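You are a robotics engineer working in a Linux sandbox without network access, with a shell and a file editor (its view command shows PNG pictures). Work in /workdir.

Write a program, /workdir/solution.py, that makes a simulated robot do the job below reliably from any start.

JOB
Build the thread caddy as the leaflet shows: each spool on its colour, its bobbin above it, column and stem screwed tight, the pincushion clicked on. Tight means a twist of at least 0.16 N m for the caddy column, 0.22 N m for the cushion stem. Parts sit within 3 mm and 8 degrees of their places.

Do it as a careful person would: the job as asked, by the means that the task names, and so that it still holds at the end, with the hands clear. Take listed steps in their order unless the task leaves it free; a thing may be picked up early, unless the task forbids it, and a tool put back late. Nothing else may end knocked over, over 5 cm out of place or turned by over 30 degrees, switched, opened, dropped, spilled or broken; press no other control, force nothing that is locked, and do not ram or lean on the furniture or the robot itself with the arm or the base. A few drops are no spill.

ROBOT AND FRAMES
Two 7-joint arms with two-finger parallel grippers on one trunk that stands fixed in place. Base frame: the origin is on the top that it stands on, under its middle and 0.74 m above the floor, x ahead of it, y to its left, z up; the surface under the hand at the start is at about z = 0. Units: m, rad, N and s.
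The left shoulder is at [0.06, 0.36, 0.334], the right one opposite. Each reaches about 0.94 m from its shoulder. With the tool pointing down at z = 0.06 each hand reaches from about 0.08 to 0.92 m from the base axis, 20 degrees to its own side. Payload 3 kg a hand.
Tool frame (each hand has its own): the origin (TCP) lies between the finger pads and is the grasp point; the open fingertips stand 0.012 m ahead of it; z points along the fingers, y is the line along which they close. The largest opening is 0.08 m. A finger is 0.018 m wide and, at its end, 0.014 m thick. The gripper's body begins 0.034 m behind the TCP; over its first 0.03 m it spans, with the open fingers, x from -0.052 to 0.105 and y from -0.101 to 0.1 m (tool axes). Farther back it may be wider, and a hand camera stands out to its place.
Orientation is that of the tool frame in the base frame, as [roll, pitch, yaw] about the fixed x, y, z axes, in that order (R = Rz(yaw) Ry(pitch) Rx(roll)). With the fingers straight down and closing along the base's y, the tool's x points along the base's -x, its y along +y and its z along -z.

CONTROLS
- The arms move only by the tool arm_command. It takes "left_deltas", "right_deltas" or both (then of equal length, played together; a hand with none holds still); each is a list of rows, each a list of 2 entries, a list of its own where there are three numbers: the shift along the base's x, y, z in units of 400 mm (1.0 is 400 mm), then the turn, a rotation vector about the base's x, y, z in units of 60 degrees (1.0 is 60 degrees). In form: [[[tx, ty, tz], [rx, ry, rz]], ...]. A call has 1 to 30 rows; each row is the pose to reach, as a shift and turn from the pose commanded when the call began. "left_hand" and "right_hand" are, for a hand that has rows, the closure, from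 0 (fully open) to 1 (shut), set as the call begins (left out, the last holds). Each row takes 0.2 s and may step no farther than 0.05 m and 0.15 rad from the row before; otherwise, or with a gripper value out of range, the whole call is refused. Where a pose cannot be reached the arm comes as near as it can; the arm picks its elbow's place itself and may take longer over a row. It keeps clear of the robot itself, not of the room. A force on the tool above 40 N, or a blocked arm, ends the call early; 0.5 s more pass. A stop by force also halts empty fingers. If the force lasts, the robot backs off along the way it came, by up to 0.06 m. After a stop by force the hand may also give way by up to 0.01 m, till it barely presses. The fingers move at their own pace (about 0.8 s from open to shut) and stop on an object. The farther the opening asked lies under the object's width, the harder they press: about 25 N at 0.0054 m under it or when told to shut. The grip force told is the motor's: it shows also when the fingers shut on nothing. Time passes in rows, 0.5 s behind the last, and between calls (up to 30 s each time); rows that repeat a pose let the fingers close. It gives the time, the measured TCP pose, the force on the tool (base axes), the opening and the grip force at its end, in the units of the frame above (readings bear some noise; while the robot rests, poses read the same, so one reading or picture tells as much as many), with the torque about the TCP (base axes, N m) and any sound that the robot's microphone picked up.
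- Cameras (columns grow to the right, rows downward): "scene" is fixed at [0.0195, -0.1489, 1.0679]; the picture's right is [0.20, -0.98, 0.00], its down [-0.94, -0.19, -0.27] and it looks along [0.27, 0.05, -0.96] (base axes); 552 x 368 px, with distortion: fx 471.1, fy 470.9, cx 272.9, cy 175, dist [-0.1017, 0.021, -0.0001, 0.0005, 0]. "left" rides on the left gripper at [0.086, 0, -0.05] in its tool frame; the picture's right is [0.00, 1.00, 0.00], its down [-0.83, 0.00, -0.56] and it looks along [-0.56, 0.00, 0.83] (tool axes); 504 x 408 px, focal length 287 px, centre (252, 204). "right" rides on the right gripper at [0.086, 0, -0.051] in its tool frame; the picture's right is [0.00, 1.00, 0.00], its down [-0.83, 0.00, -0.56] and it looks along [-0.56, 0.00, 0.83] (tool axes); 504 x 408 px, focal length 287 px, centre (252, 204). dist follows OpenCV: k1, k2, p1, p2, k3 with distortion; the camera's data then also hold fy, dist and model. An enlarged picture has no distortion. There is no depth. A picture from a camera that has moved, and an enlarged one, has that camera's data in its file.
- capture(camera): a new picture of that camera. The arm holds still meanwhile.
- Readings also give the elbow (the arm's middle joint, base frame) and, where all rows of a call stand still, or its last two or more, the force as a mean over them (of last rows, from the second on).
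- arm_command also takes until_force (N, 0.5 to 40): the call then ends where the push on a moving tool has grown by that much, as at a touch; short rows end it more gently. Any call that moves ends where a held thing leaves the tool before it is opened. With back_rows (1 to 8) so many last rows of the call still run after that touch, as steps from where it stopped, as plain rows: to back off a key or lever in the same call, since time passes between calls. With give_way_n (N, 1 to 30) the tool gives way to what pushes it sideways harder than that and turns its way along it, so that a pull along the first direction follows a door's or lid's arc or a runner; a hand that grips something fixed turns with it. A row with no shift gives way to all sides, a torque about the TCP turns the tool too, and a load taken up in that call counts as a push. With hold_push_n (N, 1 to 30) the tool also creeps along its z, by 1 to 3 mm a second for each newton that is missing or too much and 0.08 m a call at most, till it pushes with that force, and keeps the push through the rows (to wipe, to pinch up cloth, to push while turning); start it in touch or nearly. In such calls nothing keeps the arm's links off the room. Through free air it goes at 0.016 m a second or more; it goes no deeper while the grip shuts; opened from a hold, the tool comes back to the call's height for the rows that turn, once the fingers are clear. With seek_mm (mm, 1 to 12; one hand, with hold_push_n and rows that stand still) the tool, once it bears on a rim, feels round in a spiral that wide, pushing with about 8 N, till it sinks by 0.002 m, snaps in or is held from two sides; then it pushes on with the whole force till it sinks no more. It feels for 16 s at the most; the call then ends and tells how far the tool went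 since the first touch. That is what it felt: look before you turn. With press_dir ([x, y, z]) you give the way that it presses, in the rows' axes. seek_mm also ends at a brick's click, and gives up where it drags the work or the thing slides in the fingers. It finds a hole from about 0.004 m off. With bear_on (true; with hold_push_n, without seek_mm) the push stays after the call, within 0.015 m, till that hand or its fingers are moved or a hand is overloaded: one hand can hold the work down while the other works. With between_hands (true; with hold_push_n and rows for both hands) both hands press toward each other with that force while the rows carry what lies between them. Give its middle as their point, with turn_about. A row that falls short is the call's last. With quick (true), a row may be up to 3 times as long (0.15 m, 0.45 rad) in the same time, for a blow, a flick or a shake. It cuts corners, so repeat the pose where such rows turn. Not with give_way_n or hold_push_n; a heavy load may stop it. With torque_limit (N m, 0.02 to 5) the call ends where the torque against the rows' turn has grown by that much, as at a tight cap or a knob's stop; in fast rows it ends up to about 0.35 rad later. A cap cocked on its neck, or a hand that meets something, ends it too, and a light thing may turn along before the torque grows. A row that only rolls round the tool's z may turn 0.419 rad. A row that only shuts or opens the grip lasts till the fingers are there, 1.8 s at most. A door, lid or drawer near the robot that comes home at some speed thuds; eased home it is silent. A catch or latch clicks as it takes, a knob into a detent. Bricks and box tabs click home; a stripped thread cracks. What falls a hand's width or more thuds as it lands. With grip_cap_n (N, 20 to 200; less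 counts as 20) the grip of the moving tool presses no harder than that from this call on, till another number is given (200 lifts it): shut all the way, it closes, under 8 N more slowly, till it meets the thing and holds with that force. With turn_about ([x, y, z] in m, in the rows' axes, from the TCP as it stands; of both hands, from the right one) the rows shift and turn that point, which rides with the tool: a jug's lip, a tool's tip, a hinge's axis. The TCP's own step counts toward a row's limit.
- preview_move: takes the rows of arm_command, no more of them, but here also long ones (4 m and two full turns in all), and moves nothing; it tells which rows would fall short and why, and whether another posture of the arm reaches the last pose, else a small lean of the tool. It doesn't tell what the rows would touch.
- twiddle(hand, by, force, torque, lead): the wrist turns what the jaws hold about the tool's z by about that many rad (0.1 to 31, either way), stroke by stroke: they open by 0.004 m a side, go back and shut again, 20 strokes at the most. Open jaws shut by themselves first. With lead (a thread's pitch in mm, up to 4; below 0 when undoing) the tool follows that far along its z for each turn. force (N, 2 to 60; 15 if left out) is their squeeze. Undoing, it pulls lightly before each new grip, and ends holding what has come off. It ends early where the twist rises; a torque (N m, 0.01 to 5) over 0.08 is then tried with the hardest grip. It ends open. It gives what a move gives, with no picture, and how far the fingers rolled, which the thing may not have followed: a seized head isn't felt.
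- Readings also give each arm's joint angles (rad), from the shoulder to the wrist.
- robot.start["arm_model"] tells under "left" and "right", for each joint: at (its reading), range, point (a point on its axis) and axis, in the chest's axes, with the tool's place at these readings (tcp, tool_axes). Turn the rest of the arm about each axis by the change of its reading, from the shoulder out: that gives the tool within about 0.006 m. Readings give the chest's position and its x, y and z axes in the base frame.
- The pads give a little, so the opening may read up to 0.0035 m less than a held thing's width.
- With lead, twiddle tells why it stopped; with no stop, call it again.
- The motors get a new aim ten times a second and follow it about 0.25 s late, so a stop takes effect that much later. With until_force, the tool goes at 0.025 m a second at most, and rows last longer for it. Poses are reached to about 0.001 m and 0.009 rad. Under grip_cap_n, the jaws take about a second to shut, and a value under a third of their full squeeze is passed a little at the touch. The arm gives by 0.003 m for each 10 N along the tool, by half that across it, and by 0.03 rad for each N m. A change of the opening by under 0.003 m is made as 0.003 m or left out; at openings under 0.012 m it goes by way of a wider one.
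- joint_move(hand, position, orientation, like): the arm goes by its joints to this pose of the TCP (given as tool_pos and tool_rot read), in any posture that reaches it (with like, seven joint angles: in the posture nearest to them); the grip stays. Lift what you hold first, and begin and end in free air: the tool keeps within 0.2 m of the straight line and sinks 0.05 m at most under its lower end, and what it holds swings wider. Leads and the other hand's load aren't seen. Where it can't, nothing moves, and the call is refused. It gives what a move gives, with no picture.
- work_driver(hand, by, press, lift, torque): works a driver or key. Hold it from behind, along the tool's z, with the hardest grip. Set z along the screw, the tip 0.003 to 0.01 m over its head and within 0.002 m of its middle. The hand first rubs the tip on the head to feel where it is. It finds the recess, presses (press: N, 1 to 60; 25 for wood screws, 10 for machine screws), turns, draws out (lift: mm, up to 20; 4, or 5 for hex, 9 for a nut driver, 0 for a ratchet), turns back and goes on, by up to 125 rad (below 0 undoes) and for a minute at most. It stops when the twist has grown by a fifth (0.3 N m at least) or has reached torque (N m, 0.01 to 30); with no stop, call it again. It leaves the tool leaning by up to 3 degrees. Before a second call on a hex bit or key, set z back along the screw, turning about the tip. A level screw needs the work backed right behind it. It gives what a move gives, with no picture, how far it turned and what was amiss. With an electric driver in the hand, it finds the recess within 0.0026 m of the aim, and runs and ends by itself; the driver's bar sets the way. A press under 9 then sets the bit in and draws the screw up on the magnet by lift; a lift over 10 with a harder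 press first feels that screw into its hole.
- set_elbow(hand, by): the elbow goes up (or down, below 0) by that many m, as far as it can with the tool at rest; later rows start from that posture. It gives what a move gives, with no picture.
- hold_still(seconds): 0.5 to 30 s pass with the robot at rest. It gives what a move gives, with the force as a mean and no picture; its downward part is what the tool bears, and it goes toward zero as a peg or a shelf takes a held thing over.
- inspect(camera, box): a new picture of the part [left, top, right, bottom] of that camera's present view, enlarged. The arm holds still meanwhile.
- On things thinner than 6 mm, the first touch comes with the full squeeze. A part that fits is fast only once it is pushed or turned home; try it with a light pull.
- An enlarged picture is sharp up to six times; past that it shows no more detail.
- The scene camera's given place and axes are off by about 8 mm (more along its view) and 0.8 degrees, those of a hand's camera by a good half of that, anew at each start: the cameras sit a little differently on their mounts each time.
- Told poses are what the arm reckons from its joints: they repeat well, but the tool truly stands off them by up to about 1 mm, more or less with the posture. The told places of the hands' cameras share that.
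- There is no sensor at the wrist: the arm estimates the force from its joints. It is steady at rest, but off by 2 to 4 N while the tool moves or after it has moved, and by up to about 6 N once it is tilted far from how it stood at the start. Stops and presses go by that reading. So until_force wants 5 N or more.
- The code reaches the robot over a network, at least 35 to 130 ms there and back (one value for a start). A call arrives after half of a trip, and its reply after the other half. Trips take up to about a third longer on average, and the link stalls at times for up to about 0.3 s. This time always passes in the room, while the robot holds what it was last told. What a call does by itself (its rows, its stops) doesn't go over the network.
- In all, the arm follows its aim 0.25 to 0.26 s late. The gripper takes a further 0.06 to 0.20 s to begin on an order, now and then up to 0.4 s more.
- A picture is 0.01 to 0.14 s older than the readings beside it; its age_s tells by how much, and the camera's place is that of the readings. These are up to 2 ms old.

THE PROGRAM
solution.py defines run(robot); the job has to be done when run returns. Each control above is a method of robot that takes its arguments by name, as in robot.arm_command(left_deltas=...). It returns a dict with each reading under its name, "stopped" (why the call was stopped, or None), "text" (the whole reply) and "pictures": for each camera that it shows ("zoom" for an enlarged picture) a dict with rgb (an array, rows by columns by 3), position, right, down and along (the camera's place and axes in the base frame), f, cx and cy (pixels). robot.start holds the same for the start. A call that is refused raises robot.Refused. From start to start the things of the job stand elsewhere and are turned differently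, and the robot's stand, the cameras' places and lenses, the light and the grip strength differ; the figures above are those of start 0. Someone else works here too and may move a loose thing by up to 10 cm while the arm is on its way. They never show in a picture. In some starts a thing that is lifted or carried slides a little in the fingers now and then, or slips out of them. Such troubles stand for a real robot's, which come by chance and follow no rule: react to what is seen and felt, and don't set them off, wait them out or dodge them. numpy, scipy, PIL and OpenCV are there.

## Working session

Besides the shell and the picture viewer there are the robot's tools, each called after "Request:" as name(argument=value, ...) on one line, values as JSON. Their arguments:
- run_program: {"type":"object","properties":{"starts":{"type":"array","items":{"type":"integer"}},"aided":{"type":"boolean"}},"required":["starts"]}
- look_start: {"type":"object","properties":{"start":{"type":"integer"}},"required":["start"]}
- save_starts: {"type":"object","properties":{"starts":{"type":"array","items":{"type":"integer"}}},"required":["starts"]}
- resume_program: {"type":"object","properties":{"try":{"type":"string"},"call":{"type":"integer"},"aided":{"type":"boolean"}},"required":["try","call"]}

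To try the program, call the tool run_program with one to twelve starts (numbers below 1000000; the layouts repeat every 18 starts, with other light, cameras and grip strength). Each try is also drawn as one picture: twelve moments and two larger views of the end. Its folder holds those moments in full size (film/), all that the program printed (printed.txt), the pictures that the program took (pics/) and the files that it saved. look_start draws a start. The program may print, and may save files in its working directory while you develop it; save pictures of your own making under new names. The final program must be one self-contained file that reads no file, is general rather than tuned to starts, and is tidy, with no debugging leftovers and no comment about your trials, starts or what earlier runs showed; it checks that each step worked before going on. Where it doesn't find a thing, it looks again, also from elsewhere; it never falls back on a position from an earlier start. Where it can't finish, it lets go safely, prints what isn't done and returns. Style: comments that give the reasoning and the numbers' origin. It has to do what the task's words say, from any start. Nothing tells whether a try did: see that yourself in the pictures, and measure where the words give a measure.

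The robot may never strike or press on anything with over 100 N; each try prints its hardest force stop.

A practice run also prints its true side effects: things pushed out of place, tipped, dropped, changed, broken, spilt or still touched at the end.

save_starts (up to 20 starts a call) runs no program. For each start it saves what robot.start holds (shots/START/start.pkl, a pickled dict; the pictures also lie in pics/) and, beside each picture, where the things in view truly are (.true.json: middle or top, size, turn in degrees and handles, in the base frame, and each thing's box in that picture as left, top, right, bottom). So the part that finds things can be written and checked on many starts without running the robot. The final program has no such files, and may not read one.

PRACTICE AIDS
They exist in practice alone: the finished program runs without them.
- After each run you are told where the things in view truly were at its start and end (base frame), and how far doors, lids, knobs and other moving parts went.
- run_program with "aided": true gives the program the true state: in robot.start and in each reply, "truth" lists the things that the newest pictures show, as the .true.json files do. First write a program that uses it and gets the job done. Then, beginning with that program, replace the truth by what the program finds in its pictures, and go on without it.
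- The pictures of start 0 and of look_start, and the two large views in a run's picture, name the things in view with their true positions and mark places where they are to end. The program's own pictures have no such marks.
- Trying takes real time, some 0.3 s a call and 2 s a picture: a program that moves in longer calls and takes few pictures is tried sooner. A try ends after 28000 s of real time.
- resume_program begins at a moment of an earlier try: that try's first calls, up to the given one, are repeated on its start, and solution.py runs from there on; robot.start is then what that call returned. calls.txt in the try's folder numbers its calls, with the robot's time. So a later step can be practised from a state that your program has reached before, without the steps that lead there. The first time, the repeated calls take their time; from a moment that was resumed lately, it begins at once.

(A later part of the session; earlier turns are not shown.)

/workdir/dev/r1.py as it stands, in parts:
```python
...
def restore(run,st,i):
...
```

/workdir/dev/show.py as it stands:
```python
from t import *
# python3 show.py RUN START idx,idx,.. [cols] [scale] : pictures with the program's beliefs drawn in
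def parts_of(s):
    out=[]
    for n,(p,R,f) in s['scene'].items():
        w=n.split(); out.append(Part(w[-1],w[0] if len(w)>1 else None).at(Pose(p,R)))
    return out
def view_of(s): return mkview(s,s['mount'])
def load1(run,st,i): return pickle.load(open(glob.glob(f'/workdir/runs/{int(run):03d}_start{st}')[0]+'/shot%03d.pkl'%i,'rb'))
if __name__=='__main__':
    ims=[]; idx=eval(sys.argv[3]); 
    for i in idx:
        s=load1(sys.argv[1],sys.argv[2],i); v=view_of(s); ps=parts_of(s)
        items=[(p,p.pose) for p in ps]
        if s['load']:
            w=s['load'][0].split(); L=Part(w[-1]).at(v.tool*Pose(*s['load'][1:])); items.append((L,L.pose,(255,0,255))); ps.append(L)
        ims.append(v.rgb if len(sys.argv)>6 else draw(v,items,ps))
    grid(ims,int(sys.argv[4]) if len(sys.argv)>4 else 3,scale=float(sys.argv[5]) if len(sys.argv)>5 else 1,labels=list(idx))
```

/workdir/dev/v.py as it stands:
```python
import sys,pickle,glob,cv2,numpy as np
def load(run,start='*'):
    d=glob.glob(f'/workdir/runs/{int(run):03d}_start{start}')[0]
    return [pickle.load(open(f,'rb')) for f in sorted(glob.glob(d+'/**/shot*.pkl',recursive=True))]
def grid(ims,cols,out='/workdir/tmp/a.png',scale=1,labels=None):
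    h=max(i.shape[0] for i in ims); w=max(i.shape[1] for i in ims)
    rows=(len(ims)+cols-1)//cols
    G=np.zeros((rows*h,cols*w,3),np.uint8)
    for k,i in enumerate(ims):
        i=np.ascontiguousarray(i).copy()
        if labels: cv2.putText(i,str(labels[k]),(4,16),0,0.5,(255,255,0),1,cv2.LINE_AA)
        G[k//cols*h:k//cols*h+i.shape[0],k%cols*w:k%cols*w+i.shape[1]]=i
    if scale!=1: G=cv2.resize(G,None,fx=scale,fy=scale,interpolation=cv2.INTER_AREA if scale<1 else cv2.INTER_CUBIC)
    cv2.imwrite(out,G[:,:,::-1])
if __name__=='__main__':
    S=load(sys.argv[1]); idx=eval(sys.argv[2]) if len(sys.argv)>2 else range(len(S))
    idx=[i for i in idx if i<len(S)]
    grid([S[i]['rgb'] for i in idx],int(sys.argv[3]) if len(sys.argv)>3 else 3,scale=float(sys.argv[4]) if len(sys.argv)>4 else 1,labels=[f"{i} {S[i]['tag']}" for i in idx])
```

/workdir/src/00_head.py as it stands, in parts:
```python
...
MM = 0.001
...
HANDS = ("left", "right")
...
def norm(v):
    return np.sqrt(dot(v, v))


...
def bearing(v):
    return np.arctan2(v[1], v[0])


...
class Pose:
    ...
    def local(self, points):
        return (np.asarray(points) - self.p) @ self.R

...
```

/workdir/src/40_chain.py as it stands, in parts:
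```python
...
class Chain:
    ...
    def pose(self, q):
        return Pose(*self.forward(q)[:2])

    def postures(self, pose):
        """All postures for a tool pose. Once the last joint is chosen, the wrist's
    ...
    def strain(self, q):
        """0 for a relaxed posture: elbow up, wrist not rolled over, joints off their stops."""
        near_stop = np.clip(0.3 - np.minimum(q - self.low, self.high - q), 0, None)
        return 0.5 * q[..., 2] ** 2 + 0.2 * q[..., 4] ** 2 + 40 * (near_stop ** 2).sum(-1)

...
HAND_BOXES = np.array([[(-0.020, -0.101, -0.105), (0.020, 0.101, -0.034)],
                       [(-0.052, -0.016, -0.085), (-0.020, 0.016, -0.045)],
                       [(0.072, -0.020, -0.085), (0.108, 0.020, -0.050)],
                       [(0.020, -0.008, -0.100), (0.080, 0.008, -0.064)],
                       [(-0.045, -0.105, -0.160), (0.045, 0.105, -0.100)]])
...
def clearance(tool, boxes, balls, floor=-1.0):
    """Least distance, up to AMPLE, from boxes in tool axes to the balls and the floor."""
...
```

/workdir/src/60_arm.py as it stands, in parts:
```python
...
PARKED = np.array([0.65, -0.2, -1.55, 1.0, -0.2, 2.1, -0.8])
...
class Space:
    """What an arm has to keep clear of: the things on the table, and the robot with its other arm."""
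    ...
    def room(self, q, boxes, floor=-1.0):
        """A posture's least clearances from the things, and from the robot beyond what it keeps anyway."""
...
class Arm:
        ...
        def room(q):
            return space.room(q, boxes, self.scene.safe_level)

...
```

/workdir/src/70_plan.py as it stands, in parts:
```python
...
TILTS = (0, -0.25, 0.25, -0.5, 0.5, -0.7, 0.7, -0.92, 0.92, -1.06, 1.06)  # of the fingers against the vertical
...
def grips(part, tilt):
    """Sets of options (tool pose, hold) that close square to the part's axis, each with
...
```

View /workdir/runs/024_start12/film.png

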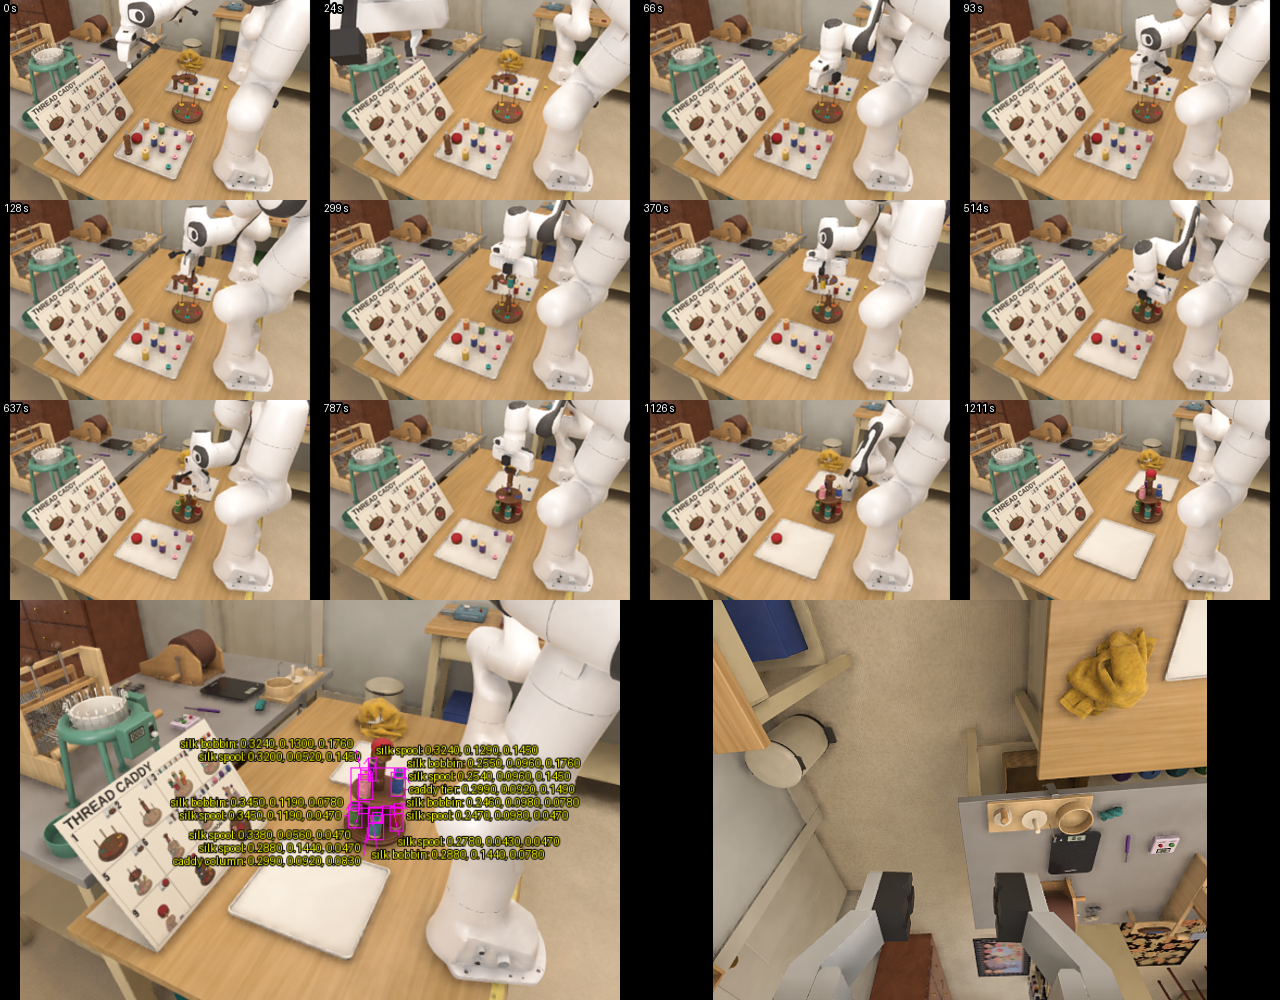

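```bash
cd /workdir && OMP_NUM_THREADS=1 python3 dev/sm.py 24 | cut -c1-230
```

```text
## 024_start12
column         271s L0.77 H0.70/3 A0.92/1 S0.78 -0.8 0.0 -1.4   feel 0.3 0.0 1.4 Fxy 4 Fz 4 N:l 0.70   
teal spool      40s L0.77 H0.82/3 A0.72/1 S0.84 0.1 0.5 -0.2    feel -0.3 -0.3 -0.1 0.4 Fxy 3 Fz 2 N:r 0.78   
green spool     28s L0.77 H0.85/3 A0.73/1 S0.81 -0.2 0.4 0.0    feel 0.5 0.1 -0.1 0.4 Fxy 2 Fz 1 N:r 0.73   
yellow spool    39s L0.71 H0.74/3 A0.84/1 S0.82 -0.1 -0.2 0.2   feel -0.3 0.2 0.5 0.7 Fxy 3 Fz 2 N:l 1.19   
orange spool    45s L0.79 H0.73/3 A0.83/1 S0.90 0.4 0.0 1.4     feel -0.5 -0.1 0.0 1.8 Fxy 4 Fz 5 N:r 0.85   
red spool       38s L0.79 H0.74/3 A0.80/1 S0.92 0.5 0.0 0.4     feel 0.0 0.6 0.2 -0.1 Fxy 3 Fz 4 N:r 1.09   
teal bobbin     47s L0.89 H0.86/5 A0.73/1 S0.93 -0.2 -0.1 -0.0  feel -0.1 0.2 0.5 0.2 Fxy 3 Fz 1 N:r 0.98 N:r 0.95   
green bobbin    42s L0.82 H0.86/3 A0.70/1 S0.82 -0.1 0.2 0.3    feel 0.7 0.1 0.0 0.3 Fxy 3 Fz 2 N:l 0.90   
yellow bobbin   31s L0.81 H0.93/3 A0.71/1 S0.83 0.4 0.1 0.5     feel 0.1 -0.6 0.5 0.6 Fxy 3 Fz 3 N:l 0.66   
orange bobbin   38s L0.88 H0.92/3 A0.78/1 S0.80 -0.5 -0.5 0.6   feel 0.1 -0.1 0.1 0.5 Fxy 3 Fz 1 N:l 0.68   
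red bobbin      43s L0.87 H0.90/3 A0.71/1 S0.86 0.0 0.1 0.8     feel 0.8 0.4 0.4 0.7 Fxy 3 Fz 2 N:r 0.62   
tier            52s L0.94 H0.90/3 A0.74/1 S0.90 -0.3 -0.4 -0.7  feel -0.4 0.2 -0.2 0.1 Fxy 3 Fz 1 N:l 0.20   
stem           176s L0.75 H0.70/3 A0.88/1 S0.72 0.1 -0.7 -0.3   feel 0.3 0.1 2.6 Fxy 5 Fz 6 N:r 0.27   
pink spool      36s L0.78 H0.78/3 A0.69/1 S0.89 0.2 0.0 0.4     feel -0.1 0.2 -0.3 0.3 Fxy 3 Fz 2 N:r 1.15   
purple spool    32s L0.77 H0.79/3 A0.76/1 S0.93 0.6 0.2 -0.0    feel -0.3 -0.4 -0.1 0.2 Fxy 3 Fz 1 N:r 1.17   
blue spool      35s L0.78 H0.85/3 A0.74/1 S0.86 0.2 0.6 0.2     feel -0.2 -0.1 0.4 0.4 Fxy 2 Fz 2 N:r 1.22   
pink bobbin     27s L0.73 H0.90/3 A0.71/1 S0.84 0.6 0.6 0.6     feel -0.3 -0.1 -0.5 0.7 Fxy 3 Fz 2 N:r 1.00   
purple bobbin   29s L0.85 H0.86/3 A0.71/1 S0.83 -0.4 -0.3 0.4   feel 0.1 0.5 0.2 0.2 Fxy 3 Fz 1 N:r 1.02   
blue bobbin     39s L0.88 H0.91/3 A0.69/1 S0.86 0.1 -0.0 0.3    feel 0.1 -0.6 0.4 0.6 Fxy 3 Fz 2 N:r 1.02   
cushion         53s L0.91 H0.87/3 A0.74/1 S0.92 0.2 -0.3 1.7    feel -0.3 0.3 1.2 Fxy 9 Fz 20 N:l 0.47  snap 
## 024_start13
column         274s L0.67 H0.75/3 A0.89/1 S0.77 -0.2 -0.1 -0.2  feel -0.2 -0.2 1.4 Fxy 4 Fz 6 N:r 0.20   
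teal spool      38s L0.80 H0.81/3 A0.78/1 S0.90 -0.1 0.0 -0.4   feel -0.2 0.2 0.3 0.1 Fxy 3 Fz 3 N:l 0.95   
green spool     39s L0.75 H0.84/3 A0.76/1 S0.76 0.1 -0.6 -0.6   feel -0.0 0.2 0.2 0.3 Fxy 4 Fz 2 N:r 0.72   
yellow spool    40s L0.80 H0.71/3 A0.84/1 S0.92 0.2 0.2 0.5     feel 0.5 0.4 0.4 0.4 Fxy 3 Fz 3 N:r 1.15   
orange spool    39s L0.77 H0.79/3 A0.85/1 S0.81 -0.1 0.0 0.0    feel -0.5 0.3 0.3 0.3 Fxy 3 Fz 2 N:l 0.83   
red spool       30s L0.79 H0.82/3 A0.79/1 S0.88 -0.3 -0.0 0.0   feel -0.1 0.3 -0.0 -0.0 Fxy 3 Fz 2 N:l 1.63   
teal bobbin     36s L0.84 H0.87/3 A0.70/1 S0.87 -0.1 0.0 -0.2   feel -0.1 0.2 0.4 -0.2 Fxy 3 Fz 2 N:r 0.63   
green bobbin    38s L0.84 H0.83/3 A0.72/1 S0.84 0.2 -0.4 0.3    feel -0.5 -0.0 0.5 0.5 Fxy 3 Fz 2 N:l 0.65   
yellow bobbin   36s L0.84 H0.84/3 A0.68/1 S0.76 0.5 -0.1 -0.1   feel -0.0 0.4 -0.3 0.2 Fxy 3 Fz 4 N:l 0.62 REF1  
orange bobbin   29s L0.87 H0.90/3 A0.79/1 S0.83 0.2 -0.1 0.4    feel 0.2 0.1 0.1 0.3 Fxy 3 Fz 2 N:l 0.60   
red bobbin      37s L0.87 H0.86/3 A0.77/1 S0.84 0.1 0.3 0.1     feel 0.2 0.3 -0.4 0.3 Fxy 2 Fz 2 N:r 0.63   
tier            47s L0.93 H0.91/3 A0.72/1 S0.92 0.3 -0.2 0.3    feel -0.0 0.1 0.2 0.5 Fxy 3 Fz 3 N:l 0.20   
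stem           162s L0.77 H0.74/3 A0.86/1 S0.74 -0.8 1.0 -0.1   feel 0.2 0.2 3.2 Fxy 4 Fz 7 N:l 0.20   
pink spool      39s L0.78 H0.78/3 A0.82/1 S0.87 0.2 0.0 -0.3    feel 0.2 -0.8 -0.1 -0.0 Fxy 3 Fz 3 N:r 1.22   
purple spool    34s L0.76 H0.79/3 A0.75/1 S0.93 0.6 0.4 0.2     feel 0.3 0.0 0.1 0.5 Fxy 3 Fz 3 N:r 1.17   
blue spool      32s L0.77 H0.79/3 A0.74/1 S0.92 -0.1 0.4 0.1    feel -0.1 0.2 0.2 0.4 Fxy 2 Fz 3 N:r 1.14   
pink bobbin     25s L0.73 H0.87/3 A0.75/1 S0.76 0.5 0.6 0.4     feel 0.2 -0.2 -0.4 0.5 Fxy 3 Fz 3 N:r 0.99   
purple bobbin   35s L0.88 H0.84/3 A0.62/1 S0.89 0.5 -0.2 0.4    feel 0.6 0.1 -0.3 0.7 Fxy 2 Fz 4 N:r 1.03   
blue bobbin     43s L0.83 H0.87/3 A0.74/1 S0.85 -0.5 -0.2 0.7   feel -0.1 0.2 -0.2 0.5 Fxy 3 Fz 3 N:l 1.05   
cushion         51s L0.91 H0.80/3 A0.70/1 S0.91 -0.1 -0.5 1.6   feel 0.2 0.7 0.2 Fxy 10 Fz 26 N:r 0.34  snap 
## 024_start15
column         259s L0.77 H0.69/3 A0.92/1 S0.75 -1.0 0.6 -1.1   feel -0.4 -0.3 2.2 Fxy 3 Fz 3 N:l 0.54   
teal spool      37s L0.78 H0.81/3 A0.79/1 S0.87 -0.6 -0.4 0.8   feel -0.1 0.2 -0.1 0.3 Fxy 3 Fz 3 N:r 0.75   
green spool    105s L0.73 H0.81/3 A0.75/1 S0.73 0.1 0.1 0.6     feel -0.1 0.6 0.2 0.4 0.5 Fxy 3 Fz 3 N:r 0.72   !
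yellow spool    39s L0.77 H0.78/3 A0.83/1 S0.80 0.1 0.1 0.2     feel -0.4 -0.2 0.2 0.2 Fxy 3 Fz 1 N:l 0.74   
orange spool    45s L0.74 H0.73/3 A0.83/1 S0.86 0.2 -0.0 0.8    feel -0.2 0.4 -0.1 0.7 Fxy 3 Fz 3 N:r 0.87   
red spool       38s L0.82 H0.79/3 A0.80/1 S0.92 -0.5 -0.1 1.0   feel -0.1 0.3 0.1 0.7 Fxy 3 Fz 3 N:r 1.12   
teal bobbin     33s L0.92 H0.92/3 A0.84/1 S0.95 0.1 -0.1 -0.5   feel -0.1 -0.0 0.1 -0.3 Fxy 3 Fz 1 N:l 2.26   
green bobbin    41s L0.84 H0.83/5 A0.75/1 S0.82 -0.1 0.1 0.1    feel -0.0 0.6 0.3 0.2 Fxy 3 Fz 2 N:r 0.64 N:r 0.62 N:r 0.65   
yellow bobbin   35s L0.79 H0.84/3 A0.72/1 S0.80 0.7 -0.2 0.0    feel -0.1 0.2 0.3 0.3 Fxy 3 Fz 2 N:l 0.63   
orange bobbin   30s L0.84 H0.88/3 A0.77/1 S0.78 0.4 -0.5 -0.2   feel 0.1 -0.3 -0.3 0.4 Fxy 2 Fz 2 N:l 1.09   
red bobbin      51s L0.75 H0.89/3 A0.78/1 S0.86 0.1 -0.2 -0.2   feel -0.2 0.5 -0.1 -0.0 Fxy 3 Fz 4 N:r 0.64   
tier            40s L0.89 H0.76/3 A0.76/1 S0.87 0.1 0.4 0.1     feel -0.6 0.1 -0.1 0.2 Fxy 3 Fz 2 N:r 0.21   
stem           153s L0.80 H0.66/3 A0.87/1 S0.69 0.2 1.4 -0.4    feel 0.4 0.4 3.4 Fxy 3 Fz 5 N:r 0.20   
pink spool      37s L0.78 H0.79/3 A0.83/1 S0.85 0.5 0.3 0.1     feel 0.1 -0.0 0.0 -0.2 Fxy 2 Fz 2 N:r 1.11   
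purple spool    39s L0.75 H0.83/3 A0.78/1 S0.86 -0.2 0.5 0.2    feel 0.1 -0.5 -0.2 0.2 Fxy 3 Fz 2 N:l 1.15   
blue spool      42s L0.78 H0.85/3 A0.85/1 S0.88 -0.9 0.3 0.4    feel 0.9 0.7 -0.0 0.4 Fxy 3 Fz 2 N:r 1.35   
pink bobbin     32s L0.70 H0.81/3 A0.78/1 S0.73 0.2 0.3 0.6     feel 0.0 -0.3 -0.5 0.2 Fxy 2 Fz 2 N:l 1.37   
purple bobbin   39s L0.88 H0.82/3 A0.73/1 S0.83 0.2 0.3 0.9     feel 0.2 0.7 -0.1 0.5 Fxy 3 Fz 3 N:r 1.20   
blue bobbin     37s L0.77 H0.82/3 A0.73/1 S0.88 -0.6 0.6 1.0    feel -0.1 -0.5 -0.5 0.4 Fxy 4 Fz 3 N:r 1.01   
cushion         52s L0.92 H0.85/3 A0.70/1 S0.94 0.1 -0.2 1.4    feel 0.1 0.1 0.2 Fxy 11 Fz 23 N:l 0.64  snap 
## 024_start9
column         260s L0.76 H0.77/3 A0.92/1 S0.66 -1.1 -0.7 -0.3  feel -0.5 -0.2 1.1 Fxy 4 Fz 4 N:l 0.52   
teal spool      47s L0.78 H0.82/3 A0.76/1 S0.89 0.3 -0.6 -0.0   feel 0.3 0.4 -0.2 0.2 Fxy 3 Fz 1 N:r 0.73   
green spool     32s L0.77 H0.84/3 A0.82/1 S0.78 0.5 -0.1 0.2    feel 0.2 -0.2 0.1 0.3 Fxy 3 Fz 1 N:r 0.74   
yellow spool    40s L0.77 H0.80/3 A0.82/1 S0.87 0.0 -0.1 0.5    feel -0.4 -0.0 -0.1 0.3 Fxy 2 Fz 1 N:r 1.14   
orange spool    40s L0.77 H0.74/3 A0.88/1 S0.91 -0.6 0.1 0.6    feel 0.1 -0.8 0.2 0.4 Fxy 2 Fz 3 N:r 0.81   
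red spool       35s L0.79 H0.83/3 A0.83/1 S0.87 -0.3 -0.8 0.3   feel 0.2 -0.3 0.3 0.5 Fxy 3 Fz 2 N:l 1.66   
teal bobbin     47s L0.90 H0.89/3 A0.71/1 S0.87 0.2 0.3 0.0     feel -0.2 -0.3 -0.2 0.0 Fxy 3 Fz 1 N:r 0.60   
green bobbin    43s L0.80 H0.84/3 A0.70/1 S0.83 -0.1 0.2 -0.3   feel -0.1 0.7 -0.3 0.4 Fxy 3 Fz 4 N:l 0.64   
yellow bobbin  156s L  -  H  - /0 A  - /0 S  -                  feel  Fxy 4 Fz 2    !!!!
```

View /workdir/runs/024_start9/film.png

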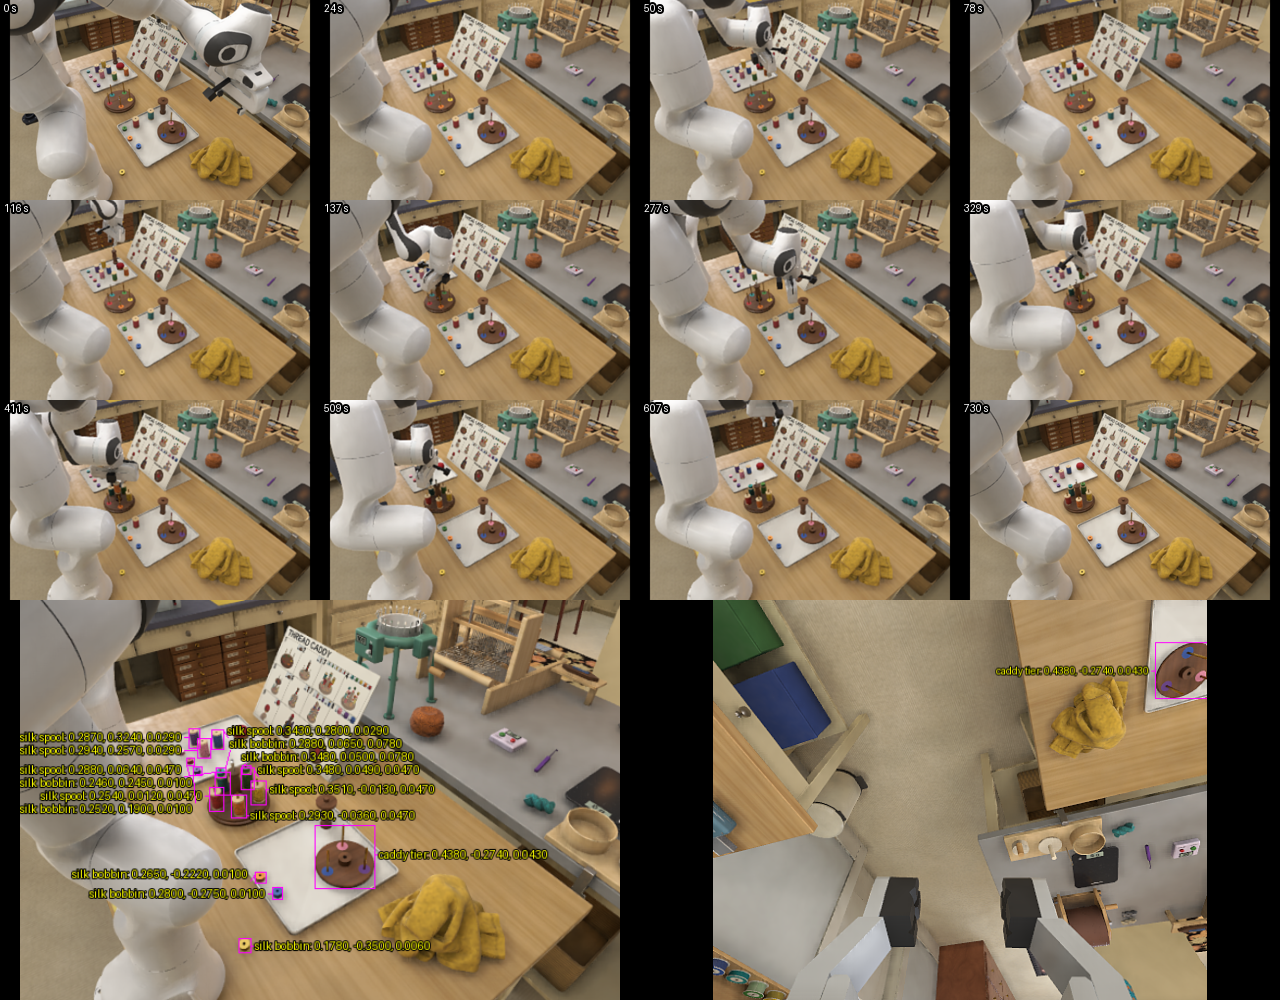

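```bash
cd /workdir && cat dev/s12.py dev/r1.py dev/t.py; sed -n '/====  yellow bobbin/,$p' runs/024_start9/log.txt | head -60 | cut -c1-200
```

```text
from s5 import *
import os
class FakeRobot:
    def __init__(s,st): s.start=pickle.load(open(f'/workdir/shots/{st%18}/start.pkl','rb'))
def world(st):
    rb=FakeRobot(st); rd=dict(rb.start)
    sc=Scene(); arms=[Arm(rb,h,rd,sc) for h in HANDS]; arms[0].other,arms[1].other=arms[1],arms[0]
    for h in HANDS: rd[h+'_joint angles']=PARKED
    st_files=sorted(glob.glob(f'/workdir/runs/*_start{st}/state.pkl'))
    if st_files and not os.path.exists(f'../tmp/scene{st}.pkl'):
        D=pickle.load(open(st_files[-1],'rb')); d=([D['parts'][p.name][:2] if p.name in D['parts'] else None for p in (sc.base,*sc.parts)],D['trays'])
    else:
      try: d=pickle.load(open(f'../tmp/scene{st}.pkl','rb'))
      except FileNotFoundError:
        S,V,B,out=prep(st); sc.base.pose=B.pose; sc.find_trays(V); sc.find_parts(V)
        d=([(p.pose.p,p.pose.R) if p.pose else None for p in (sc.base,*sc.parts)],[(t.pose.p,t.pose.R) for t in sc.trays],sc.fixed); pickle.dump(d,open(f'../tmp/scene{st}.pkl','wb'))
    for p,x in zip((sc.base,*sc.parts),d[0]): p.pose=x and Pose(*x)
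    sc.trays=[Part('tray').at(Pose(*x)) for x in d[1]]
    if len(sc.trays)==2: sc.fixed=np.vstack([POST,as_balls(sc.trays[0].pose(LEAFLET_ROOM),3*MM),as_balls(sc.trays[1].pose(CLOTH_ROOM),3*MM)])
    sc.surveyed=True
    return sc,arms
def desc(w): 
    return f"{w.arm.hand[0]} {w.cost:.2f} hd {np.degrees(bearing(-w.tool.R[:,0])):4.0f} p {np.arcsin(-w.tool.R[2,0]):.2f} d{w.drop*1000:.0f}"
if __name__=='__main__':
  for st in map(int,sys.argv[1:]):
    sc,arms=world(st); print('START',st,sc.base.pose.p,len(sc.trays),len(sc.balls())); t0=time.time()
    for part in sc.parts:
        t=time.time(); line=f'{part.name:14}'; hard=False
        if part.pose is not None:
            line+=f'{part.pose.p[:2]}'
            for k in range(6):
                T=plan(arms,part)
                if T is None: line+=' FAIL'; hard=True; break
                hard|=T.cost>4 or T.spot is not None
                line+=f' | {T.part.name if T.part is not part else ""} {desc(T.take)} > {desc(T.put)}'
                if T.spot is None: break
                line+=f' to {T.spot.p[:2]}'; T.part.pose=T.spot
        else: line+=' MISSING'; hard=True
        if hard or os.environ.get('ALL'): print(line,f'{time.time()-t:.1f}s',flush=True)
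        part.pose=part.home; part.fitted=True
    print('total %.0fs'%(time.time()-t0),flush=True)
from s12 import *
from show import load1
def restore(run,st,i):
    s=load1(run,st,i); sc,arms=world(st)
    N={p.name:p for p in (sc.base,*sc.parts)}
    for p in N.values():
        p.pose=None
        if p.name in s['scene']:
            x,R,f=s['scene'][p.name]; p.pose=Pose(x,Rotation.from_matrix(R).as_matrix()); p.fitted=f
    arms[0].readings.update(s['read']); a=arms[HANDS.index(s['cam'])]
    for b in arms: b.aim=b.tool
    if s['load']: a.load=N[s['load'][0]]; a.hold=Pose(*s['load'][1:])
    return sc,arms,a
if __name__=='__main__':
  for i,spot in ((184,Pose((.4146,.1809,0))),(55,None),(85,None)):
    sc,arms,a=restore(15,22,i)
    sp,way=destination(a,spot,a.load); print(i,desc(way),'q',a.q,'goal',way.above)
    space=Space(a,a.other.q); print(' rooms',space.room(a.q,a.boxes(),sc.safe_level)*1000,space.room(way.above,a.boxes(),sc.safe_level)*1000)
    t=time.time()
    try: r=a.free_route(way.above); print(' route',len(r),np.array(r))
    except Setback as e: print(e)
    print(time.time()-t)
import glob,sys
exec(''.join(open(f).read() for f in sorted(glob.glob('/workdir/src/[0-8]*.py'))))
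from v import *
np.set_printoptions(precision=2,suppress=True,linewidth=170)
CAL3={'right':np.r_[np.array([3,-2.1,7])*MM,np.radians([.64,-.28,-.1])],'left':np.r_[np.array([-2.9,.7,-2.1])*MM,np.radians([-.1,-.17,.35])]}
def mkview(s,mount=None):
    h=s['cam']; r=s['read']
    tool=Pose(r[h+'_tool_pos'],Rotation.from_euler('xyz',r[h+'_tool_rot']).as_matrix())
    return View(s,h,tool,r[h+'_finger_gap'],CAL3[h] if mount is None else mount)
def draw(view,items,others=(),k=1):
    im=cv2.resize(view.rgb,None,fx=k,fy=k,interpolation=cv2.INTER_CUBIC)
    for part,pose,*col in items:
        _,px,_=outline(view,part,pose,[o for o in others if o is not part])
        for p in (px+0.5)*k-0.5: cv2.circle(im,tuple(np.round(p*16).astype(int)),10,col[0] if col else (0,255,255),-1,cv2.LINE_AA,4)
    return im
====  yellow bobbin
  wall 1102 cpu 55
  PLAN yellow bobbin None 6.2s
  SETBACK in advance : no grip reaches the yellow bobbin (last agreement 0.83)
  RECOVER
  c324 t574 l hold_ {'seconds': 1.0} -> [347.2  49.4 135.2] gap 30.0 F[ 0.5 -1.1  0.4] g0  
  c325 t576 l joint  -> [451.3 239.6 234.6] gap 30.0 F[ 0.6 -3.  -0.4] g0  
  c326 t578 l joint  -> [400.1 450.4 359.5] gap 30.0 F[ 0.3 -3.5  0.2] g0  
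  shot 72 f 287
  c328 t580 l joint  -> [400.2 119.2 360.1] gap 30.0 F[ 0.9 -0.7  1. ] g0  
  shot 73 f 287
  c330 t583 l joint  -> [419.2  68.5 355.5] gap 30.0 F[-0.2 -0.1  0.4] g0  
  c331 t586 l joint  -> [420.2  -0.7 370.2] gap 30.0 F[ 0.8 -1.  -0.2] g0  
  shot 74 f 287
  c333 t588 l joint  -> [470.4 216.7 379.8] gap 30.0 F[ 0.3 -2.7 -1.2] g0  
  c334 t590 l joint  -> [420.2 399.2 369.7] gap 30.0 F[ 0.3 -1.7  0.5] g0  
  shot 75 f 287
  c336 t592 l joint  -> [450.  545.8 508.6] gap 30.0 F[ 0.6 -1.5 -0.3] g0  
  c337 t594 l joint  -> [382.8 723.7 596.9] gap 30.0 F[ 0.7 -1.7 -0.4] g0  
  c338 t596 l joint  -> [247.2 791.2 713.1] gap 30.0 F[ 0.4 -1.  -0.3] g0  
  c339 t599 r joint  -> [ 449.8 -569.1  557.2] gap 30.7 F[ 0.4 -0.5 -1.8] g0  
  c340 t601 r joint  -> [ 399.  -300.1  360.2] gap 30.7 F[-1.4  0.1 -1. ] g0  
  shot 76 f 287
  c342 t604 r joint  -> [399.7  -0.7 360.1] gap 30.7 F[ 1.5  0.1 -1. ] g0  
  shot 77 f 287
  c344 t607 r joint  -> [425.8  88.7 359.4] gap 30.7 F[ 0.3  0.3 -1.9] g0  
  c345 t610 r joint  -> [419.5 199.8 369.7] gap 30.7 F[ 2.4  0.  -1.4] g0  
  shot 78 f 287
  c347 t612 r joint  -> [477.5 -43.6 406.5] gap 30.7 F[ 1.4  0.1 -0.2] g0  
  c348 t613 r joint  -> [ 419.8 -250.6  370.1] gap 30.7 F[1.8 0.9 0.5] g0  
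  shot 79 f 287
     base [307.1 16.1 0.0 | ax 0.0 0.0 | yaw 3.4]
     yellow bobbin [178.4 -349.3 0.0 | ax 0.0 0.0 | yaw -0.4]
     orange bobbin [265.0 -221.9 4.0 | ax 0.0 0.0 | yaw -0.3]
     red bobbin [246.2 246.0 4.0 | ax 0.0 0.0 | yaw -2.1]
     tier [439.0 -273.2 4.0 | ax 0.0 0.0 | yaw 5.4]
     stem [462.3 -150.4 4.0 | ax 0.0 0.0 | yaw 0.6]
     pink spool [294.4 257.8 4.0 | ax 0.0 0.0 | yaw -0.7]
     purple spool [286.5 325.0 4.0 | ax 0.0 0.0 | yaw -0.2]
     blue spool [343.2 280.4 4.0 | ax 0.0 0.0 | yaw -0.2]
     pink bobbin [236.2 298.3 4.0 | ax 0.0 0.0 | yaw -1.0]
     purple bobbin [251.7 191.1 4.0 | ax 0.0 0.0 | yaw 2.5]
     blue bobbin [280.5 -274.5 4.0 | ax 0.0 0.0 | yaw 2.7]
     cushion [420.2 298.2 4.0 | ax 0.0 0.0 | yaw -1.7]
  MISSING []
  PLAN yellow bobbin None 6.2s
  SETBACK in advance : no grip reaches the yellow bobbin (last agreement 0.98)
  RECOVER
  c350 t622 l hold_ {'seconds': 1.0} -> [246.6 791.3 712.8] gap 30.0 F[-0.8 -0.7  1.5] g0  
  c351 t624 r joint  -> [ 496.1 -436.5  510.1] gap 30.7 F[ 0.6 -0.8 -1.6] g0  
  c352 t626 r joint  -> [ 432.5 -677.6  601. ] gap 30.7 F[-0.6 -0.2 -2.4] g0  
  c353 t628 r joint  -> [ 246.4 -791.1  713. ] gap 30.7 F[ 0.3  0.6 -1. ] g0  
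  c354 t630 l joint  -> [403.8 647.4 560.2] gap 30.0 F[ 0.  -0.9  0.4] g0  
  c355 t632 l joint  -> [399.4 450.  359.8] gap 30.0 F[ 0.8 -0.8  1.1] g0  
  shot 80 f 287
  c357 t634 l joint  -> [399.9 119.4 359.5] gap 30.0 F[ 0.7 -0.4 -0.3] g0  
  shot 81 f 287
  c359 t637 l joint  -> [418.9  68.6 355.8] gap 30.0 F[ 0.2 -1.6  0.1] g0  
  c360 t639 l joint  -> [419.9  -0.6 370.6] gap 30.0 F[ 0.6  0.1 -0.4] g0  
  shot 82 f 287
```

```bash
cd /workdir/dev && cat > s15.py <<'E'
from r1 import *
sc,arms,a=restore(24,9,72)
for h in HANDS: arms[0].readings[h+'_joint angles']=PARKED
part=[p for p in sc.parts if p.name=='yellow bobbin'][0]
print(part.pose.p, [a.chain.shoulder for a in arms])
for arm in arms:
  space=Space(arm,but=part)
  for tilt in TILTS:
    for cost,options in grips(part,tilt):
        if cost not in (0,0.5): continue
        out=[]
        for tool,hold in options:
            q=arm.chain.postures(tool)
            if not len(q): continue
            c=clearance(tool,HAND_BOXES,space.robot)
            if c<0.008: continue
            q=q[np.argsort(arm.chain.strain(q))]
            rooms=np.array([space.room(x,HAND_BOXES) for x in q[::2]])
            ok=(rooms[:,0]>2*MM)&(rooms[:,1]>0)
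            st=arm.chain.strain(q[::2])
            out.append(f"hd{np.degrees(bearing(-tool.R[:,0])):.0f} c{c*1000:.0f} s{st[0]:.1f} r{np.round(rooms[0]*1000)} ok{st[ok].min() if ok.any() else -1:.1f}")
        if out: print(arm.hand,tilt,cost,' | '.join(out[:7]))
E
OMP_NUM_THREADS=1 timeout 500 python3 s15.py | cut -c1-400
```

```text
[ 0.18 -0.35  0.  ] [array([0.06, 0.36, 0.33]), array([ 0.06, -0.36,  0.33])]
left 0.5 0 hd150 c8 s0.0 r[ 14. -10.] ok-1.0 | hd160 c9 s0.0 r[ 1. -9.] ok-1.0 | hd170 c10 s0.0 r[ 1. -8.] ok-1.0 | hd180 c12 s0.0 r[ 1. -6.] ok-1.0 | hd-170 c13 s0.1 r[16. -5.] ok-1.0 | hd-160 c11 s0.1 r[ 5. -7.] ok-1.0 | hd-150 c9 s0.1 r[ 0. -9.] ok-1.0
left 0.7 0 hd170 c24 s0.1 r[0. 6.] ok-1.0 | hd180 c26 s0.1 r[0. 8.] ok-1.0 | hd-170 c27 s0.1 r[2. 9.] ok0.1 | hd-160 c24 s0.1 r[0. 6.] ok-1.0 | hd-150 c22 s0.2 r[0. 4.] ok-1.0 | hd-140 c20 s0.2 r[0. 2.] ok-1.0 | hd-130 c11 s0.2 r[ 0. -7.] ok-1.0
left 0.7 0.5 hd170 c27 s0.1 r[0. 9.] ok-1.0 | hd180 c29 s0.1 r[ 0. 11.] ok-1.0 | hd-170 c29 s0.1 r[ 5. 11.] ok0.1 | hd-160 c27 s0.1 r[0. 9.] ok-1.0 | hd-150 c24 s0.2 r[0. 6.] ok-1.0 | hd-140 c23 s0.2 r[0. 5.] ok-1.0 | hd-130 c13 s0.2 r[ 0. -5.] ok-1.0
left -0.92 0 hd-0 c15 s0.1 r[ 0. -3.] ok-1.0 | hd10 c15 s0.1 r[ 0. -3.] ok-1.0 | hd20 c12 s0.2 r[ 0. -6.] ok-1.0 | hd30 c11 s0.2 r[ 2. -7.] ok-1.0 | hd40 c8 s0.3 r[  5. -10.] ok-1.0 | hd50 c9 s0.4 r[ 9. -9.] ok-1.0
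left -0.92 0.5 hd-0 c17 s0.1 r[ 0. -1.] ok-1.0 | hd10 c18 s0.1 r[ 0. -0.] ok-1.0 | hd20 c15 s0.2 r[ 0. -3.] ok-1.0 | hd30 c13 s0.2 r[ 0. -5.] ok-1.0 | hd40 c11 s0.3 r[ 3. -7.] ok-1.0 | hd50 c10 s0.4 r[ 8. -8.] ok-1.0 | hd60 c10 s0.4 r[-12.  -8.] ok-1.0
left 0.92 0 hd180 c40 s0.1 r[ 0. 22.] ok-1.0 | hd-170 c40 s0.1 r[ 5. 22.] ok0.1 | hd-160 c40 s0.2 r[ 2. 22.] ok-1.0 | hd-150 c39 s0.2 r[ 0. 21.] ok-1.0 | hd-140 c36 s0.3 r[ 0. 18.] ok-1.0 | hd-130 c23 s0.4 r[0. 5.] ok-1.0
left 0.92 0.5 hd180 c40 s0.1 r[ 0. 22.] ok-1.0 | hd-170 c40 s0.1 r[ 7. 22.] ok0.1 | hd-160 c40 s0.2 r[ 3. 22.] ok0.2 | hd-150 c40 s0.2 r[ 0. 22.] ok-1.0 | hd-140 c38 s0.3 r[ 0. 20.] ok-1.0 | hd-130 c25 s0.4 r[0. 7.] ok-1.0 | hd-120 c10 s0.4 r[-21.  -8.] ok-1.0
left -1.06 0 hd-0 c33 s0.2 r[-18.  15.] ok-1.0 | hd10 c34 s0.2 r[ 0. 16.] ok-1.0 | hd20 c31 s0.2 r[ 0. 13.] ok-1.0 | hd30 c27 s0.3 r[0. 9.] ok-1.0 | hd40 c24 s0.4 r[0. 6.] ok-1.0 | hd50 c22 s0.5 r[0. 4.] ok-1.0 | hd60 c15 s0.7 r[ 7. -3.] ok-1.0
left -1.06 0.5 hd-0 c36 s0.4 r[-19.  18.] ok-1.0 | hd10 c36 s0.2 r[ 0. 18.] ok-1.0 | hd20 c33 s0.2 r[ 0. 15.] ok-1.0 | hd30 c30 s0.3 r[ 0. 12.] ok-1.0 | hd40 c27 s0.4 r[0. 9.] ok-1.0 | hd50 c24 s0.5 r[0. 6.] ok-1.0 | hd60 c17 s0.7 r[ 6. -1.] ok-1.0
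left 1.06 0 hd180 c40 s0.2 r[-18.  22.] ok-1.0 | hd-170 c40 s0.2 r[ 0. 22.] ok-1.0 | hd-160 c40 s0.2 r[ 0. 22.] ok-1.0 | hd-150 c40 s0.3 r[ 0. 22.] ok-1.0 | hd-140 c40 s0.4 r[ 0. 22.] ok-1.0 | hd-130 c30 s0.5 r[ 0. 12.] ok-1.0 | hd-120 c15 s0.7 r[ 1. -3.] ok-1.0
left 1.06 0.5 hd180 c40 s0.3 r[-19.  22.] ok-1.0 | hd-170 c40 s0.2 r[ 1. 22.] ok-1.0 | hd-160 c40 s0.2 r[ 0. 22.] ok-1.0 | hd-150 c40 s0.3 r[ 0. 22.] ok-1.0 | hd-140 c40 s0.4 r[ 0. 22.] ok-1.0 | hd-130 c32 s0.5 r[ 0. 14.] ok-1.0 | hd-120 c17 s0.7 r[ 1. -1.] ok-1.0
right 0.5 0 hd150 c8 s2.1 r[ 14. -10.] ok-1.0 | hd160 c9 s2.4 r[ 1. -9.] ok-1.0 | hd170 c10 s2.6 r[ 1. -8.] ok-1.0 | hd180 c12 s2.7 r[ 1. -6.] ok-1.0 | hd-170 c13 s2.7 r[ 7. -5.] ok-1.0 | hd-160 c11 s2.6 r[-5. -7.] ok-1.0 | hd-150 c9 s2.4 r[-5. -9.] ok-1.0
right 0.7 0 hd140 c10 s3.0 r[16. -8.] ok-1.0 | hd150 c20 s2.6 r[2. 2.] ok-1.0 | hd160 c22 s2.4 r[0. 4.] ok-1.0 | hd170 c24 s2.2 r[0. 6.] ok-1.0 | hd180 c26 s2.2 r[0. 8.] ok-1.0 | hd-170 c27 s2.2 r[2. 9.] ok2.2 | hd-160 c24 s2.3 r[0. 6.] ok-1.0
right 0.7 0.5 hd140 c13 s2.8 r[17. -5.] ok-1.0 | hd150 c22 s2.5 r[3. 4.] ok2.5 | hd160 c24 s2.3 r[0. 6.] ok-1.0 | hd170 c27 s2.1 r[0. 9.] ok-1.0 | hd180 c29 s2.1 r[ 0. 11.] ok-1.0 | hd-170 c29 s2.1 r[ 5. 11.] ok2.1 | hd-160 c27 s2.2 r[0. 9.] ok-1.0
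right -0.92 0 hd-0 c15 s0.8 r[ 0. -3.] ok-1.0 | hd10 c15 s0.8 r[ 0. -3.] ok-1.0 | hd20 c12 s0.8 r[ 0. -6.] ok-1.0 | hd30 c11 s0.9 r[ 2. -7.] ok-1.0 | hd40 c8 s0.9 r[-63. -10.] ok-1.0 | hd50 c9 s1.0 r[-43.  -9.] ok-1.0 | hd-40 c8 s1.0 r[ 13. -10.] ok-1.0
right -0.92 0.5 hd-0 c17 s0.7 r[ 0. -1.] ok-1.0 | hd10 c18 s0.7 r[ 0. -0.] ok-1.0 | hd20 c15 s0.8 r[ 0. -3.] ok-1.0 | hd30 c13 s0.8 r[ 0. -5.] ok-1.0 | hd40 c11 s0.9 r[-64.  -7.] ok-1.0 | hd50 c10 s1.0 r[-44.  -8.] ok-1.0 | hd60 c10 s1.2 r[ 6. -8.] ok-1.0
right 0.92 0 hd140 c22 s1.0 r[13.  4.] ok1.0 | hd150 c35 s0.9 r[ 9. 17.] ok0.9 | hd160 c39 s0.9 r[ 0. 21.] ok-1.0 | hd170 c40 s0.8 r[ 0. 22.] ok-1.0 | hd180 c40 s0.8 r[ 0. 22.] ok-1.0 | hd-170 c40 s0.8 r[ 5. 22.] ok0.8 | hd-160 c40 s0.8 r[ 2. 22.] ok-1.0
right 0.92 0.5 hd130 c9 s1.2 r[13. -9.] ok-1.0 | hd140 c25 s1.0 r[13.  7.] ok1.0 | hd150 c37 s0.9 r[ 8. 19.] ok0.9 | hd160 c40 s0.8 r[ 0. 22.] ok-1.0 | hd170 c40 s0.8 r[ 0. 22.] ok-1.0 | hd180 c40 s0.7 r[ 0. 22.] ok-1.0 | hd-170 c40 s0.7 r[ 7. 22.] ok0.7
right -1.06 0 hd-0 c33 s0.1 r[ 0. 15.] ok-1.0 | hd10 c34 s0.1 r[ 0. 16.] ok-1.0 | hd20 c31 s0.1 r[ 0. 13.] ok-1.0 | hd30 c27 s0.1 r[0. 9.] ok-1.0 | hd40 c24 s0.2 r[0. 6.] ok-1.0 | hd50 c22 s0.3 r[0. 4.] ok-1.0 | hd60 c15 s0.5 r[ 7. -3.] ok-1.0
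right -1.06 0.5 hd-0 c36 s0.0 r[ 0. 18.] ok-1.0 | hd10 c36 s0.0 r[ 0. 18.] ok-1.0 | hd20 c33 s0.1 r[ 0. 15.] ok-1.0 | hd30 c30 s0.1 r[ 0. 12.] ok-1.0 | hd40 c27 s0.2 r[0. 9.] ok-1.0 | hd50 c24 s0.3 r[0. 6.] ok-1.0 | hd60 c17 s0.4 r[ 6. -1.] ok-1.0
right 1.06 0 hd130 c14 s0.5 r[ 7. -4.] ok-1.0 | hd140 c29 s0.3 r[ 7. 11.] ok0.3 | hd150 c40 s0.2 r[ 5. 22.] ok0.2 | hd160 c40 s0.1 r[ 0. 22.] ok-1.0 | hd170 c40 s0.1 r[ 0. 22.] ok-1.0 | hd180 c40 s0.1 r[ 0. 22.] ok-1.0 | hd-170 c40 s0.1 r[ 0. 22.] ok-1.0
right 1.06 0.5 hd130 c16 s0.4 r[ 7. -2.] ok-1.0 | hd140 c32 s0.3 r[ 7. 14.] ok0.3 | hd150 c40 s0.2 r[ 5. 22.] ok0.2 | hd160 c40 s0.1 r[ 0. 22.] ok-1.0 | hd170 c40 s0.1 r[ 0. 22.] ok-1.0 | hd180 c40 s0.0 r[ 1. 22.] ok-1.0 | hd-170 c40 s0.0 r[ 1. 22.] ok-1.0
```

```bash
cd /workdir/dev && cat > s16.py <<'E'
from r1 import *
sc,arms,a=restore(24,9,72)
for t in sc.trays: print(t.pose.p, np.degrees(bearing(t.pose.R[:,0])))
part=[p for p in sc.parts if p.name=='yellow bobbin'][0]
arm=arms[0]; space=Space(arm,but=part)
for cost,options in grips(part,0.7)[:1]:
    for tool,hold in options[14:24]:
        B=space.things
        c=tool.local(B[:,:3]); mid,half=HAND_BOXES.mean(1),(HAND_BOXES[:,1]-HAND_BOXES[:,0])/2
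        d=np.linalg.norm(np.maximum(np.abs(c[None]-mid[:,None])-half[:,None],0),axis=2)-B[:,3]
        i,j=np.unravel_index(d.argmin(),d.shape); print(np.degrees(bearing(-tool.R[:,0])).round(),i,B[j]*1000,d.min()*1000)
E
OMP_NUM_THREADS=1 timeout 500 python3 s16.py | cut -c1-400
```

```text
[0.33 0.28 0.  ] 5.605869849692179
[ 0.38 -0.24  0.  ] 5.493039213049442
140.0 2 [ 261.4 -375.3    9.     0. ] 15.780056245811382
150.0 2 [ 265.38 -374.92    9.      0.  ] 1.6522764160624934
160.0 2 [ 266.37 -374.82    9.      0.  ] 0.0
170.0 2 [ 266.37 -374.82    9.      0.  ] 0.0
180.0 2 [ 280.92 -369.41    9.      0.  ] 0.0
-170.0 2 [ 259.63 -315.19    9.      0.  ] 2.2178458074850984
-160.0 2 [ 259.16 -310.22    9.      0.  ] 0.0
-150.0 2 [ 279.96 -274.65    4.      0.  ] 0.0
-140.0 2 [ 279.96 -274.65    4.      0.  ] 0.0
-130.0 2 [ 272.   -268.19    4.      0.  ] 0.0
```

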